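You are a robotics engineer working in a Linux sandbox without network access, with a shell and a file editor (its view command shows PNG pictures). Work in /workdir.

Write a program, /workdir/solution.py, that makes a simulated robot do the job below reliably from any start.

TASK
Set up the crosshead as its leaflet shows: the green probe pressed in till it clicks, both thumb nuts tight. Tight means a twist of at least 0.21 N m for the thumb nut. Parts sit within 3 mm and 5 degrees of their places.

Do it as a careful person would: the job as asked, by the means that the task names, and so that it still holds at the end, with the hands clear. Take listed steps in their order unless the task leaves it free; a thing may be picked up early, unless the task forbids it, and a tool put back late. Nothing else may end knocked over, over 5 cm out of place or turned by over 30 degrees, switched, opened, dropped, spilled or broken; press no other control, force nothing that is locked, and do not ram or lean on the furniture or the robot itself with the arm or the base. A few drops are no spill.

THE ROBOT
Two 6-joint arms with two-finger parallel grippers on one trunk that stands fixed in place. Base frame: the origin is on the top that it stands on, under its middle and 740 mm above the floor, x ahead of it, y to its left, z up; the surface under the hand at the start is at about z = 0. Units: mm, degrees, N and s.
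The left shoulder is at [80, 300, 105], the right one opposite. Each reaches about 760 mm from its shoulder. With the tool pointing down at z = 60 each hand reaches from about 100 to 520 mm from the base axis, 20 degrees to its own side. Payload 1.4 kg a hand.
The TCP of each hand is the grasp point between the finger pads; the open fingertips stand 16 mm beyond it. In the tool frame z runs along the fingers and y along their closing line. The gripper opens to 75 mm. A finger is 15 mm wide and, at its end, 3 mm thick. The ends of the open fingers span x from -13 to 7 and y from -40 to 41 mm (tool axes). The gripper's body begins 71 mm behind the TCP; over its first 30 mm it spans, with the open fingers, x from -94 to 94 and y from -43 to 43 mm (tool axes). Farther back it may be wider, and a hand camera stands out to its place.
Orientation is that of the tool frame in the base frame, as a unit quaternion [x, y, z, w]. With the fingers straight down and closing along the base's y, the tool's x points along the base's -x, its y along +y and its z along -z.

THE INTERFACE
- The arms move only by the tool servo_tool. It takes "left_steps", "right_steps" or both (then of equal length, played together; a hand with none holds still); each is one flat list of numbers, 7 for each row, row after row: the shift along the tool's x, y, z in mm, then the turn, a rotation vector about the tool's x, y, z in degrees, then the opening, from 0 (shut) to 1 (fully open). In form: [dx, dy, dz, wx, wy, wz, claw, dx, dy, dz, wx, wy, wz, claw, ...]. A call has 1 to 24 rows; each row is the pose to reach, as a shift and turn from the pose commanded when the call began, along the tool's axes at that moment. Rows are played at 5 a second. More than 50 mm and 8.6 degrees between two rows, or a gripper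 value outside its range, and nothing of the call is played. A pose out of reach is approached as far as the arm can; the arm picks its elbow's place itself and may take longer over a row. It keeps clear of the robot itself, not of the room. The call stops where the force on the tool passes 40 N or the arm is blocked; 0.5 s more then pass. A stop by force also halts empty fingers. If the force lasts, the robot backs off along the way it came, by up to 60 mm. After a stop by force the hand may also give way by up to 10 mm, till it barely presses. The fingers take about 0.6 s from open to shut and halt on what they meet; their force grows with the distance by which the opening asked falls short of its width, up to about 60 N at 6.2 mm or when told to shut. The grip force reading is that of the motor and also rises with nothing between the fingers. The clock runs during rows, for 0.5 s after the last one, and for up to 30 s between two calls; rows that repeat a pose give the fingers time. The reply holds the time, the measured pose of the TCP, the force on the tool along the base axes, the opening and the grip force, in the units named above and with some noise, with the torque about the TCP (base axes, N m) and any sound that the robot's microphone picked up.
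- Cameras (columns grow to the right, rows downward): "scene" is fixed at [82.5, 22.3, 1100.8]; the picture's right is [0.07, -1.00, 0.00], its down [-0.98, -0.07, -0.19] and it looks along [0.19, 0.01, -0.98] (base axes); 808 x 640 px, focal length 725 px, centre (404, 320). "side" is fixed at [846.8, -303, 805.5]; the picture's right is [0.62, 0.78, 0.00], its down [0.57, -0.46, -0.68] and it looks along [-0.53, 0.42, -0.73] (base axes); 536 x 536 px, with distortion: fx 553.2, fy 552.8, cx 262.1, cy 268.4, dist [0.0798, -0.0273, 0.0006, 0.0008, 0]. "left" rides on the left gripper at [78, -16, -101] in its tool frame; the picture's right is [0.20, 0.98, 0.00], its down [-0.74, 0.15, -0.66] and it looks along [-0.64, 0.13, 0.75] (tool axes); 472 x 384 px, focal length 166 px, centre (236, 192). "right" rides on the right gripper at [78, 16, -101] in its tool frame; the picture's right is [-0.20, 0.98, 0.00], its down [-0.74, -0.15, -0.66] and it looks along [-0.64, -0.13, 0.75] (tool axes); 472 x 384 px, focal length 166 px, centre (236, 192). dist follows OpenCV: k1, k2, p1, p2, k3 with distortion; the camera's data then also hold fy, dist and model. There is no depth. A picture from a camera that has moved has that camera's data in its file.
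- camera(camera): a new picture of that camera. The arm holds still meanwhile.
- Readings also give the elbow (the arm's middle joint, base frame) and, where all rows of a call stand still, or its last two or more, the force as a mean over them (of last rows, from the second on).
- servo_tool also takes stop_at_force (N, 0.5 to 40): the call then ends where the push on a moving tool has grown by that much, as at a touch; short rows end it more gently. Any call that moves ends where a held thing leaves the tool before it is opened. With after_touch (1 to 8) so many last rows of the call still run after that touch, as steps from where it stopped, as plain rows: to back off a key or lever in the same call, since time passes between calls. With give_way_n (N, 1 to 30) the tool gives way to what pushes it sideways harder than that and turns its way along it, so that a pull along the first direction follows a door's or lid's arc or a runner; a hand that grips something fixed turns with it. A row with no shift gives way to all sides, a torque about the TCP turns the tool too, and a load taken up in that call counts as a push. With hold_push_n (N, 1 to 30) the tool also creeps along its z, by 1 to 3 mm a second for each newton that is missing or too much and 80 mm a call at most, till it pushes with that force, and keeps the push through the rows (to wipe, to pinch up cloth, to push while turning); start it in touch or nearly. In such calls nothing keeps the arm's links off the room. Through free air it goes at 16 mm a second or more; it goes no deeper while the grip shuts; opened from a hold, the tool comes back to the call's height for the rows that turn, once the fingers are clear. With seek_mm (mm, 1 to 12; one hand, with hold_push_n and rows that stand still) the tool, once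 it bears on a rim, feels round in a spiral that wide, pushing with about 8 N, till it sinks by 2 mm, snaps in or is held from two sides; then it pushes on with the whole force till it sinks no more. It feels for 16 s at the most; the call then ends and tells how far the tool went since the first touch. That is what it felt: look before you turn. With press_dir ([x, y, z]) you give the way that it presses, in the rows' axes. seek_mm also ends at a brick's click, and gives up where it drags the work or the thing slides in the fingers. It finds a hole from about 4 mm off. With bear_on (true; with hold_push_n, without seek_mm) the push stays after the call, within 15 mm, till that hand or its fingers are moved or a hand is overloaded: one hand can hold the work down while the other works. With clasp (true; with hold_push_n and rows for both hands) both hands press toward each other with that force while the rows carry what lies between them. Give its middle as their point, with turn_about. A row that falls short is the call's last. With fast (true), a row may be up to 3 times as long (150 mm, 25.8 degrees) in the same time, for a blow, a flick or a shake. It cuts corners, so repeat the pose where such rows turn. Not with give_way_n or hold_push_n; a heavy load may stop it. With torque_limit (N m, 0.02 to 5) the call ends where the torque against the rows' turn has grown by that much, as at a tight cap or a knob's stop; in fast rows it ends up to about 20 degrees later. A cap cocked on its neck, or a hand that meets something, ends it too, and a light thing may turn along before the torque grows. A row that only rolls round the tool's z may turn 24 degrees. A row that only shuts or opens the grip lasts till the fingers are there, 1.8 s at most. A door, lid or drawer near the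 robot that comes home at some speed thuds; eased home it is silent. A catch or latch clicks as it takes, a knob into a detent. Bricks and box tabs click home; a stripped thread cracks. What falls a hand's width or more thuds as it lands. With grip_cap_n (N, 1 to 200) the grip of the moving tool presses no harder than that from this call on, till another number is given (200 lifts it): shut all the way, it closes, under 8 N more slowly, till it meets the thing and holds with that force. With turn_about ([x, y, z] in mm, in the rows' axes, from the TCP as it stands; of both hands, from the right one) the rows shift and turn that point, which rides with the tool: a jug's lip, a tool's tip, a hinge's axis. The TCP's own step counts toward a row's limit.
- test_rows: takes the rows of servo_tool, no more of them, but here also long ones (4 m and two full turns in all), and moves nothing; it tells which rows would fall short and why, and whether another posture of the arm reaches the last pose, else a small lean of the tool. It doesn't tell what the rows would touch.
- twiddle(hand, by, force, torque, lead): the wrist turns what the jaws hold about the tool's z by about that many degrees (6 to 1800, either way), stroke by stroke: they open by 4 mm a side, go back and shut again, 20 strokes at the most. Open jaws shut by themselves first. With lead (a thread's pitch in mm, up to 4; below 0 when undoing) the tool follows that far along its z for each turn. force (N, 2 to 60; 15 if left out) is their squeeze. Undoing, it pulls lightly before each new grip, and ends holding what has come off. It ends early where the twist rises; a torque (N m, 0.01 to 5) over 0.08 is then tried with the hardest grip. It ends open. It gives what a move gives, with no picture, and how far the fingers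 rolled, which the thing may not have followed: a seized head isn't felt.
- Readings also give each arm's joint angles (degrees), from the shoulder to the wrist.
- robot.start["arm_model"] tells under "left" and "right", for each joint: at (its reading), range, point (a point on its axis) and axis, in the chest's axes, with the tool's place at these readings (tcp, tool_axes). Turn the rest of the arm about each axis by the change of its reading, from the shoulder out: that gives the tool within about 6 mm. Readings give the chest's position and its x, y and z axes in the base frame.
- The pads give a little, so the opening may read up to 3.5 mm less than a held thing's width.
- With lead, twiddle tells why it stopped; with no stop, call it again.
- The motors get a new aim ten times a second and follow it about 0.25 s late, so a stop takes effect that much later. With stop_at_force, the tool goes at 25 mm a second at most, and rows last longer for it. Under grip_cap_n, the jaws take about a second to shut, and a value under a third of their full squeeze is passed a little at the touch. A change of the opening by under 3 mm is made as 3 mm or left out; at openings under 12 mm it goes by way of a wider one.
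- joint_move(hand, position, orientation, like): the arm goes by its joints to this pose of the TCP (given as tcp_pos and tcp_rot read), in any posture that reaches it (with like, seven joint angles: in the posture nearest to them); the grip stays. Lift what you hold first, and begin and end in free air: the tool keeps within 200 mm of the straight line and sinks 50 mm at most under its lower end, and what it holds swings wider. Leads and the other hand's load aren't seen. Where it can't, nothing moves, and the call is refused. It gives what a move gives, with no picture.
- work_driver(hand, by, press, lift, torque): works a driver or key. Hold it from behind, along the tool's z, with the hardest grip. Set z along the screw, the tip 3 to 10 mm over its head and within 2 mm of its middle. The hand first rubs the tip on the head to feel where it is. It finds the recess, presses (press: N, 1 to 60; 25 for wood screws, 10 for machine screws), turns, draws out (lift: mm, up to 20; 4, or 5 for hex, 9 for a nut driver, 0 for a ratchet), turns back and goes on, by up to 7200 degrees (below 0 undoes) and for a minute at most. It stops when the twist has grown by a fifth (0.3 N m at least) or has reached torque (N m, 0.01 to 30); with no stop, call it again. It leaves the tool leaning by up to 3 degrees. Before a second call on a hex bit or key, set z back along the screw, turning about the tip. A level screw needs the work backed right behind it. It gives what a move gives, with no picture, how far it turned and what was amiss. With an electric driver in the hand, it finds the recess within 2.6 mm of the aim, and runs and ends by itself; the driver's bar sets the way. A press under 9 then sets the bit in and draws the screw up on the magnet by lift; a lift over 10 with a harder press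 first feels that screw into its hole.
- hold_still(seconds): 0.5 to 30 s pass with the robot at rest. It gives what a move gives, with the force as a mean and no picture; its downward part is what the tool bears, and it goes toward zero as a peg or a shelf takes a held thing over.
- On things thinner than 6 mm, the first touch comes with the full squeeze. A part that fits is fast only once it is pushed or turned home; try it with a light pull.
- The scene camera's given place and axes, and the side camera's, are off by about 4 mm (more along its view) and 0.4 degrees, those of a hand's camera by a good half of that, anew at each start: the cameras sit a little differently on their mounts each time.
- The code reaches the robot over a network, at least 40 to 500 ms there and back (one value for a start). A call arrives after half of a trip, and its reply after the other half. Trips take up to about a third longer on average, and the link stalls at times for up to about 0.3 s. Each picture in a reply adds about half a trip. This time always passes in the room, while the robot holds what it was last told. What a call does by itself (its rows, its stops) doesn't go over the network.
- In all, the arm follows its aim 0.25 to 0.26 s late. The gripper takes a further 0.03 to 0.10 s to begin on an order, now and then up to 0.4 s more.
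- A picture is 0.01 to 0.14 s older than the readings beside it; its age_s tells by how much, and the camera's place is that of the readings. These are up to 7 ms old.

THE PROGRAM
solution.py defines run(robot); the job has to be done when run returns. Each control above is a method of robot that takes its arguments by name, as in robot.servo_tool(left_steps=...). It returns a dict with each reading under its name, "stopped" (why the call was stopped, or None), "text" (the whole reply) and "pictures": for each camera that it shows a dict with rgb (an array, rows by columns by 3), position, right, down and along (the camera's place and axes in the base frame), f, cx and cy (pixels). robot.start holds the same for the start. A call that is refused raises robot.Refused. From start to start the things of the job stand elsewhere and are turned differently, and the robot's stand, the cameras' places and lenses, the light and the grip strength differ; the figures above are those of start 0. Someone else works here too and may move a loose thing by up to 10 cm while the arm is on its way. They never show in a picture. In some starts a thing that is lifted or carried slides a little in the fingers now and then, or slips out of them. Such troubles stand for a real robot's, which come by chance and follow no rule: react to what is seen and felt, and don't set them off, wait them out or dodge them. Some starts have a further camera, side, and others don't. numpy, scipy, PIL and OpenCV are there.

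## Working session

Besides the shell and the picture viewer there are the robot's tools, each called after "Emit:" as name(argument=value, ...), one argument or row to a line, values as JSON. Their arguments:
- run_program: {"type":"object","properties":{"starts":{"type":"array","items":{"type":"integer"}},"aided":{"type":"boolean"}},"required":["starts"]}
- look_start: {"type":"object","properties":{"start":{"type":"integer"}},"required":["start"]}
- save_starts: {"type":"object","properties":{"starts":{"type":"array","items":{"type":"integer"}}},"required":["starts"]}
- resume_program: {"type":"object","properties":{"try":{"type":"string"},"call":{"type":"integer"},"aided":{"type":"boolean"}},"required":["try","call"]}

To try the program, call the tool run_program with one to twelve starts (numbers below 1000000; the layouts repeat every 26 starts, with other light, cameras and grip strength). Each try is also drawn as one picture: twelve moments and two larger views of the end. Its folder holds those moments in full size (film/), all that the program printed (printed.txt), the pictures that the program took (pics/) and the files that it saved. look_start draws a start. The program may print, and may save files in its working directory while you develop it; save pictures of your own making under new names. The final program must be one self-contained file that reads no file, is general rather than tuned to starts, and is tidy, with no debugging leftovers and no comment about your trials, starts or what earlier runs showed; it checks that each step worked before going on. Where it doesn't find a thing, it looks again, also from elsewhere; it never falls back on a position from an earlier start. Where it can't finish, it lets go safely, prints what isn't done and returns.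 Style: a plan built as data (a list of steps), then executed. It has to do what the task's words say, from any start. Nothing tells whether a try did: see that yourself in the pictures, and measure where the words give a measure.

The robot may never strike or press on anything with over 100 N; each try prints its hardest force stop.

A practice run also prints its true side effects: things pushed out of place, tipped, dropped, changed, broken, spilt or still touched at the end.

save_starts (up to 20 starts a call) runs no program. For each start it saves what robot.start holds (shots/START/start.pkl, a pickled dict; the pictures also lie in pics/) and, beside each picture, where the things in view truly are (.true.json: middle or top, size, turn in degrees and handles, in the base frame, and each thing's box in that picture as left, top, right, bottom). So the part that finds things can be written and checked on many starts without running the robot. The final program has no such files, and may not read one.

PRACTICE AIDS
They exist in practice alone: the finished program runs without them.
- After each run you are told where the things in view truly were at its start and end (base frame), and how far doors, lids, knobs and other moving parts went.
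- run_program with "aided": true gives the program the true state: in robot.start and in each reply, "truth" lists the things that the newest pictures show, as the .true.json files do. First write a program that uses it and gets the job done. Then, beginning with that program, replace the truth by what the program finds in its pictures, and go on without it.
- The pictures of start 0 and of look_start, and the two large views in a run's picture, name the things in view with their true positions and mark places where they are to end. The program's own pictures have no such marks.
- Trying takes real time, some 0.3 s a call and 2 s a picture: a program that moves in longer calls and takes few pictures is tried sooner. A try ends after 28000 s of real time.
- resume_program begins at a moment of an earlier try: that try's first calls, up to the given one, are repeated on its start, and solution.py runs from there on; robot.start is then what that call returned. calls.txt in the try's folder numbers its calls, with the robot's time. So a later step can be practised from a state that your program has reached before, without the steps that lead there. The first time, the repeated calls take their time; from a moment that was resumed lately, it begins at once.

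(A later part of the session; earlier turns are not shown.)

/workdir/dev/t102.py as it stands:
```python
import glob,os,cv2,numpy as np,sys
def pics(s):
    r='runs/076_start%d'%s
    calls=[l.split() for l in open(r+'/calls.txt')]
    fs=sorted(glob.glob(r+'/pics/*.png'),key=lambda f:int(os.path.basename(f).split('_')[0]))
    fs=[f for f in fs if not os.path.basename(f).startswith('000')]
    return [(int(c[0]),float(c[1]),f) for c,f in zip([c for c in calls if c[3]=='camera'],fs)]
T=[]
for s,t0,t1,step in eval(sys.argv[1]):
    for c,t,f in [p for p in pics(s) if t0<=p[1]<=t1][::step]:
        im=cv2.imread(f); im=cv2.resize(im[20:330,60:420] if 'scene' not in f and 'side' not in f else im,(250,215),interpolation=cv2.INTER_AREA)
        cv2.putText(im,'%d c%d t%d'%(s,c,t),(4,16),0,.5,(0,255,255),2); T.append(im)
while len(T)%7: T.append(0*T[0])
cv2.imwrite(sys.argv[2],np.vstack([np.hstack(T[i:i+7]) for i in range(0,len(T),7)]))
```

View /workdir/tmp/d.png

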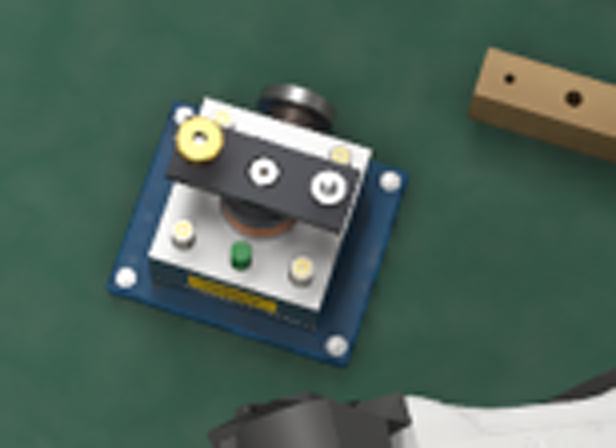

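View /workdir/tmp/b.png

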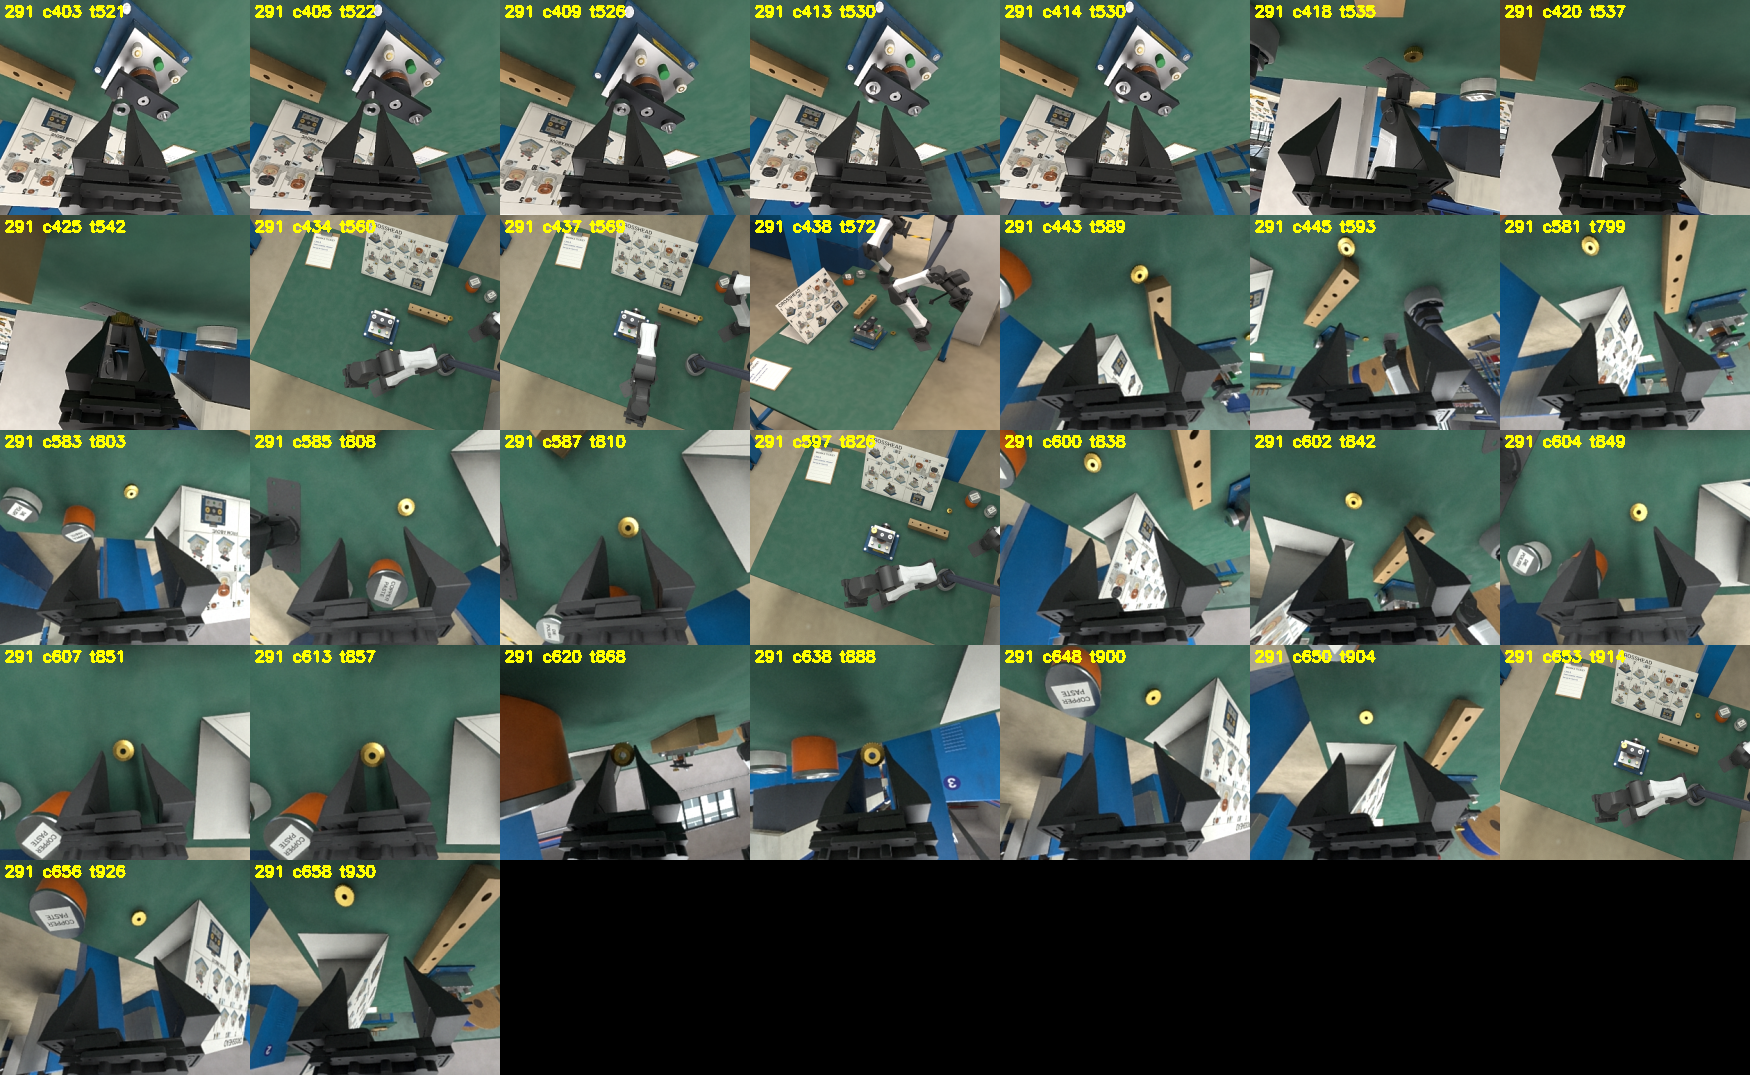

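View /workdir/tmp/c.png

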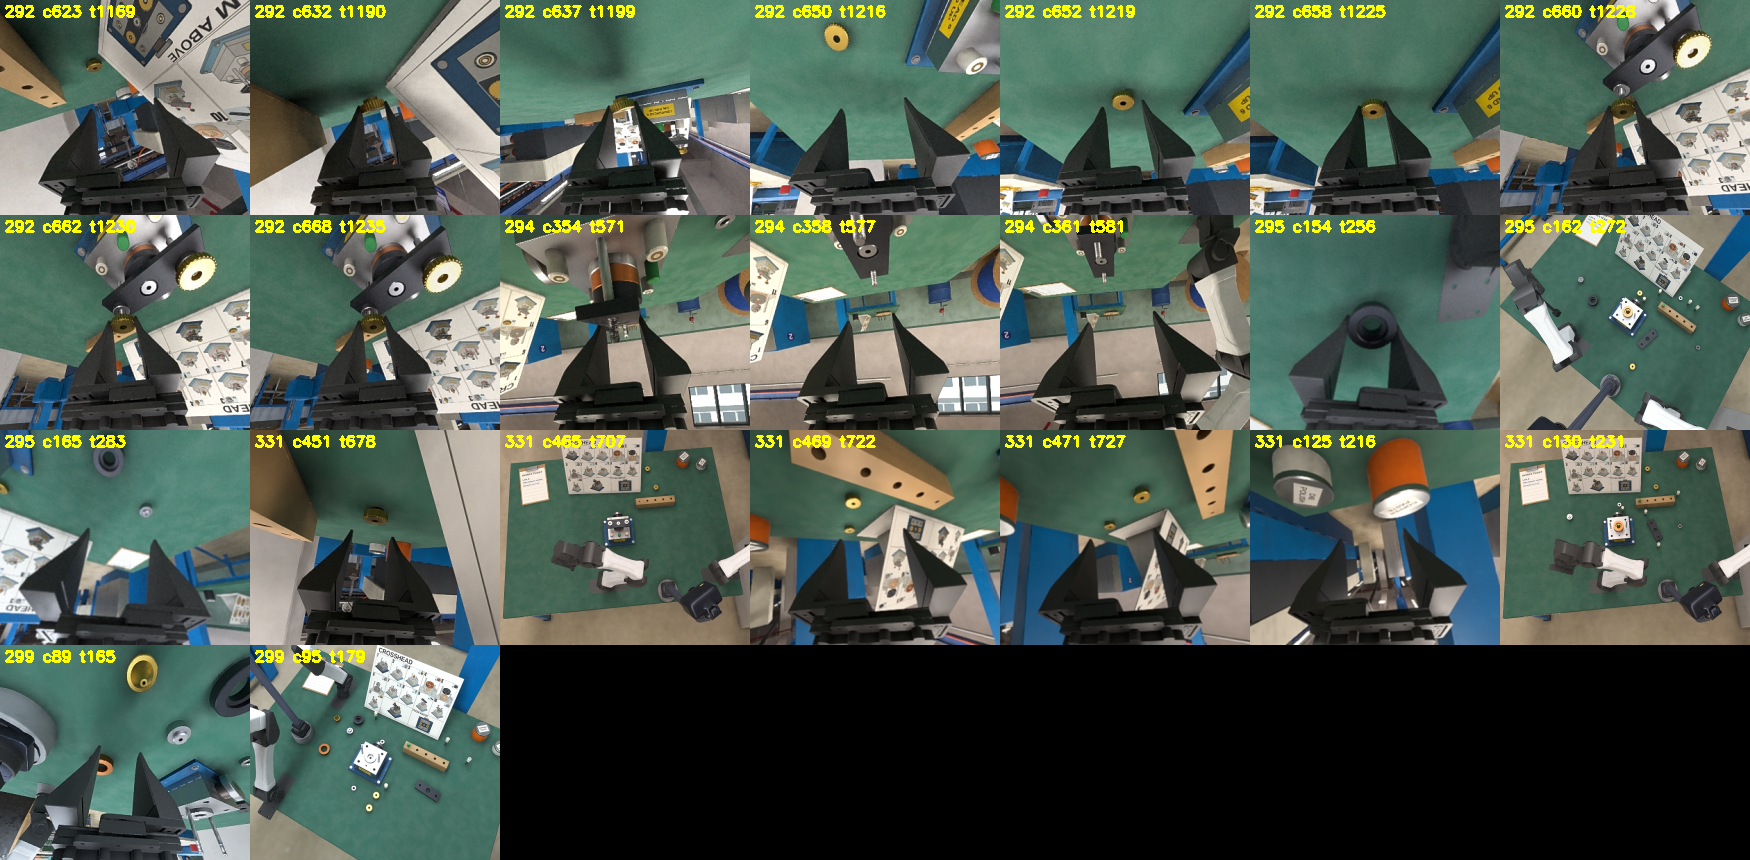

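View /workdir/tmp/e.png

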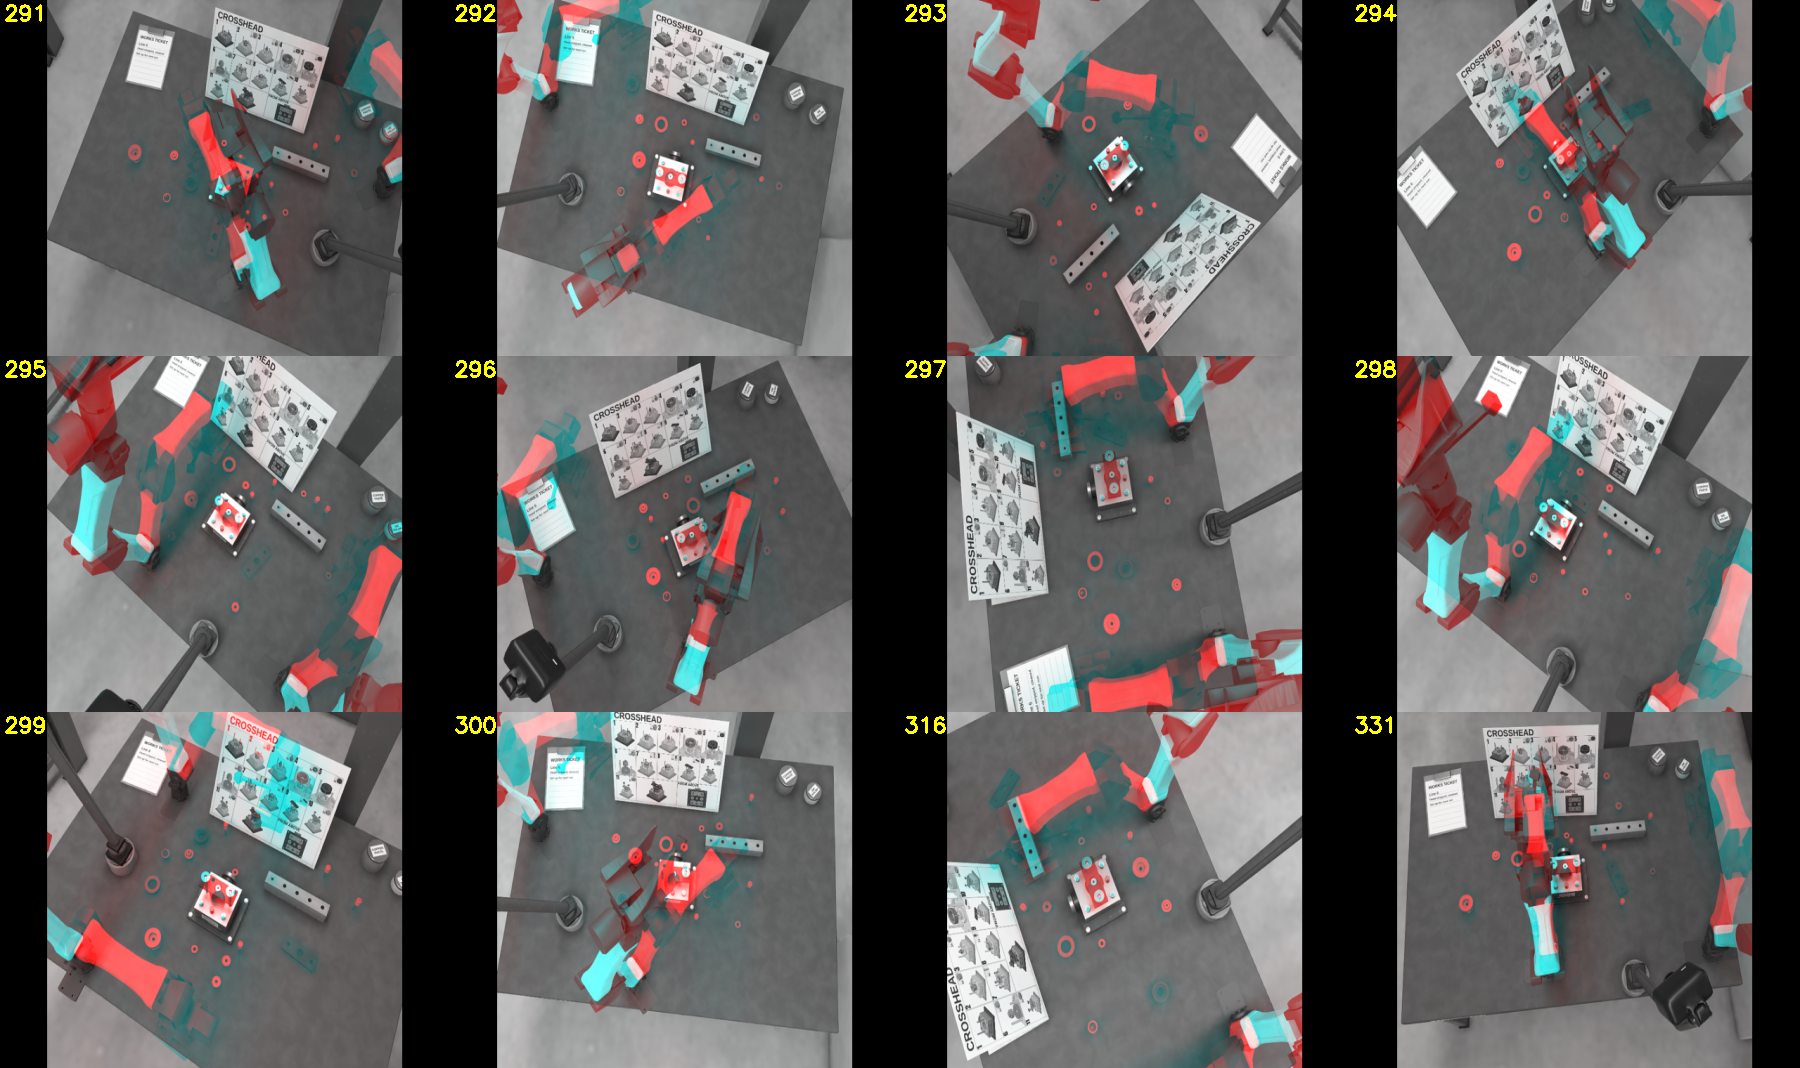

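```bash
cd /workdir; python dev/t102.py "[(295,84,125,1),(299,78,112,1),(331,668,745,1),(300,690,716,1),(298,80,97,1)]" tmp/b.png; for x in "295 40 49" "299 40 49" "331 449 465" "292 636 650" "295 152 162" "291 423 434"; do set -- $x; echo "== $1: $(sed -n "$2,$3p" runs/076_start$1/calls.txt | tr '\n' ';')"; done
grep -nE "#" solution.py | grep -viE "^\S*# -----" | cut -c1-170; grep -niE "trial|earlier run|start [0-9]|debug|truth|todo" solution.py; grep -n "print(" solution.py
```

```text
== 295: 40 93.3 s servo_tool;41 93.5 s camera;42 95.6 s servo_tool;43 96.6 s servo_tool;44 98.3 s servo_tool;45 99.2 s joint_move;46 102.6 s servo_tool;47 103.7 s joint_move;48 108.8 s servo_tool;49 109.0 s camera;
== 299: 40 85.1 s servo_tool;41 86.0 s servo_tool;42 86.8 s servo_tool;43 87.6 s servo_tool;44 89.2 s servo_tool;45 90.0 s joint_move;46 95.4 s servo_tool;47 97.3 s servo_tool;48 102.3 s servo_tool;49 102.4 s camera;
== 331: 449 677.0 s servo_tool;450 678.0 s servo_tool;451 678.2 s camera;452 680.6 s servo_tool;453 682.6 s servo_tool;454 684.9 s servo_tool;455 686.9 s servo_tool;456 687.9 s servo_tool;457 689.3 s servo_tool;458 690.3 s servo_tool;459 693.1 s servo_tool;460 694.0 s joint_move;461 699.4 s servo_tool;462 701.0 s servo_tool;463 701.9 s joint_move;464 707.0 s servo_tool;465 707.1 s camera;
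== 292: 636 1199.7 s servo_tool;637 1199.8 s camera;638 1201.3 s servo_tool;639 1202.2 s servo_tool;640 1203.0 s servo_tool;641 1203.9 s servo_tool;642 1205.1 s servo_tool;643 1207.6 s servo_tool;644 1208.9 s servo_tool;645 1210.4 s servo_tool;646 1211.7 s servo_tool;647 1212.1 s test_rows;648 1213.0 s joint_move;649 1216.6 s servo_tool;650 1216.8 s camera;
== 295: 152 254.7 s servo_tool;153 256.2 s servo_tool;154 256.4 s camera;155 259.2 s servo_tool;156 260.3 s servo_tool;157 262.0 s servo_tool;158 262.9 s joint_move;159 265.8 s servo_tool;160 266.7 s joint_move;161 271.8 s servo_tool;162 272.0 s camera;
== 291: 423 541.5 s servo_tool;424 542.6 s servo_tool;425 542.7 s camera;426 544.2 s servo_tool;427 545.1 s servo_tool;428 546.7 s servo_tool;429 547.5 s joint_move;430 552.9 s servo_tool;431 555.1 s servo_tool;432 555.8 s joint_move;433 560.8 s servo_tool;434 560.8 s camera;
139:    cones: tuple = ()     # x, y, z0, z1, r0, r1
140:    boxes: tuple = ()     # x, y, z0, z1, half x, half y
141:    bores: tuple = ()     # x, y, z0, z1, r
142:    rims: tuple = ()      # x, y, z, r, contrast
143:    outlines: tuple = ()  # z, half x, half y, contrast
144:    flanks: tuple = ()    # z0, z1, r0, r1
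145:    under: tuple = ()     # z, r: rims that count only in a view from the side or from below
253:TUMBLES = {  # the tilts at which a part may come to rest when it falls over
256:OVERTURNED = {  # the edges by which parts are known when they stand upside down
275:    trust: float = 1.0  # how sure it is that the thing is there
495:MOTOR = np.array([-68.0, 0.0, 71.0])  # the middle of the motor that stands out from the wrist
508:        self.low, self.high = self.range.copy()  # as far as plans may go
564:                   (0, -20, 7.5, 7.5), (TIP, -6, 6.5, 3)])  # z, back edge, front edge, thickness
624:FRICTION_LAG = 0.2  # degrees by which a joint trails its command
625:STIFFNESS = np.radians([80, 80, 80, 10, 10, 10])  # N m for each degree between a joint and its command
627:SAG = np.array([0, 0.015, 0.008, 0, -0.012, 0])  # share by which a joint truly turns more than its motor
793:            aims += aims[-1:] * 6  # time for the sway to die down
1135:GRIPS = {  # width between the pads; height of the fingertips over the part's foot, from above and from below
1138:OTHER_GRIPS = {  # shifts of the fingertips, and how awkward each is
1141:BANKS = (0, 10, -10, 20, -20)  # tilts of the closing line, for parts that level fingers cannot get at
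1279:    margin = 9 if thing.shape.boxes else 1.5  # a straight edge may run askew under the fingers
1356:PITCH = 1.25    # of the studs' thread
1357:NUT_GRIP = 7.0  # how much lower than for carrying a nut is gripped for turning
1358:TIGHT = 0.45    # N m, well over the least that is asked, as it is felt through the joints
1367:    entry: float       # where the part meets its hole or stud
1368:    rise: float        # where it hangs clear over everything
1369:    rest: float = 0.0  # where it comes to rest before it is pressed or screwed home
1370:    drop: float = 0.0  # where it is let go, if a push would tip what it rests on
1394:        self.drift = np.array([2.3 * hold.grip[0, 2], 0])  # a part that lands slides on, as the wrist gives
1443:        # A shallow seat shows only by feel: against the height felt in the touch before, the first one beside it.
1525:PARKED = np.array([0.0, -15, 57, -30, 90, 0])  # upright over the base, out of the other arm's way
1526:FOLDED = [np.array([swing, -35, 88, 81, 90, 0.0]) for swing in (-75, -140, 0)]  # close over the base, hiding little
1528:EASY = 14.0         # the cost up to which a hold is taken without a closer search
1529:SURE = 0.6          # the trust from which a part is not looked for any further
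1542:        self.votes = np.zeros(4)  # how well each quarter turn of the block has fitted the close views
1543:        self.doubts, self.upset = [], set()  # parts that a close look did not find; kinds that may have fallen over
1569:    # ------------------------------------------------------------ keeping the arms out of the way
1601:    # ------------------------------------------------------------ looking over the table
1718:    # ------------------------------------------------------------ looking closely
1813:            fit = freer  # seen this flat, a part's width tells its distance better than the table's height does
1911:    # ------------------------------------------------------------ choosing holds
1949:    # ------------------------------------------------------------ taking and placing
2173:    # ------------------------------------------------------------ turning the nuts
2223:    # ------------------------------------------------------------ running the plan
2307:            print(f"Stopped: {trouble}. Not done: {', '.join(left.title for left in PLAN[done:])}.")
2309:    print("The crosshead is set up.")
```

View /workdir/tmp/b.png

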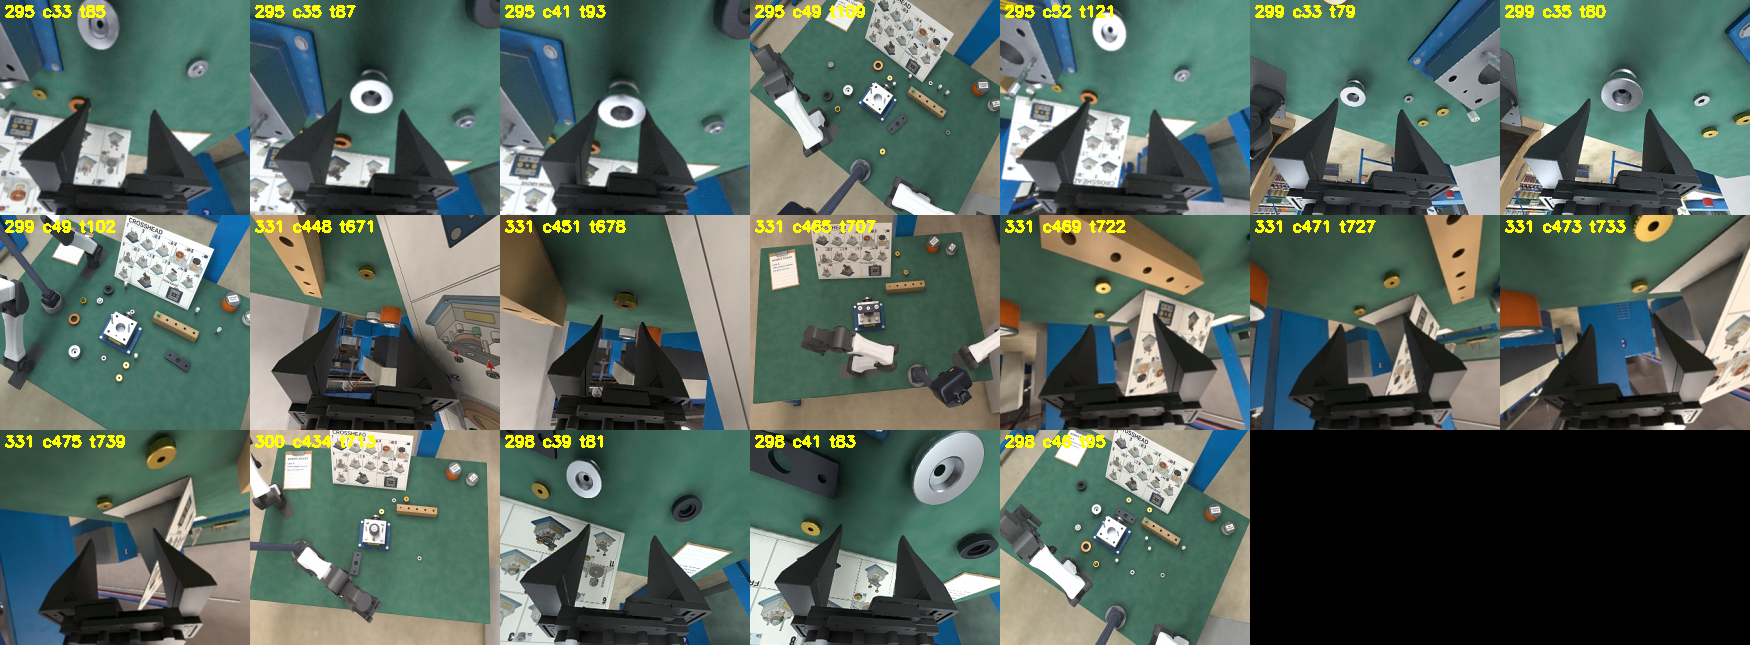

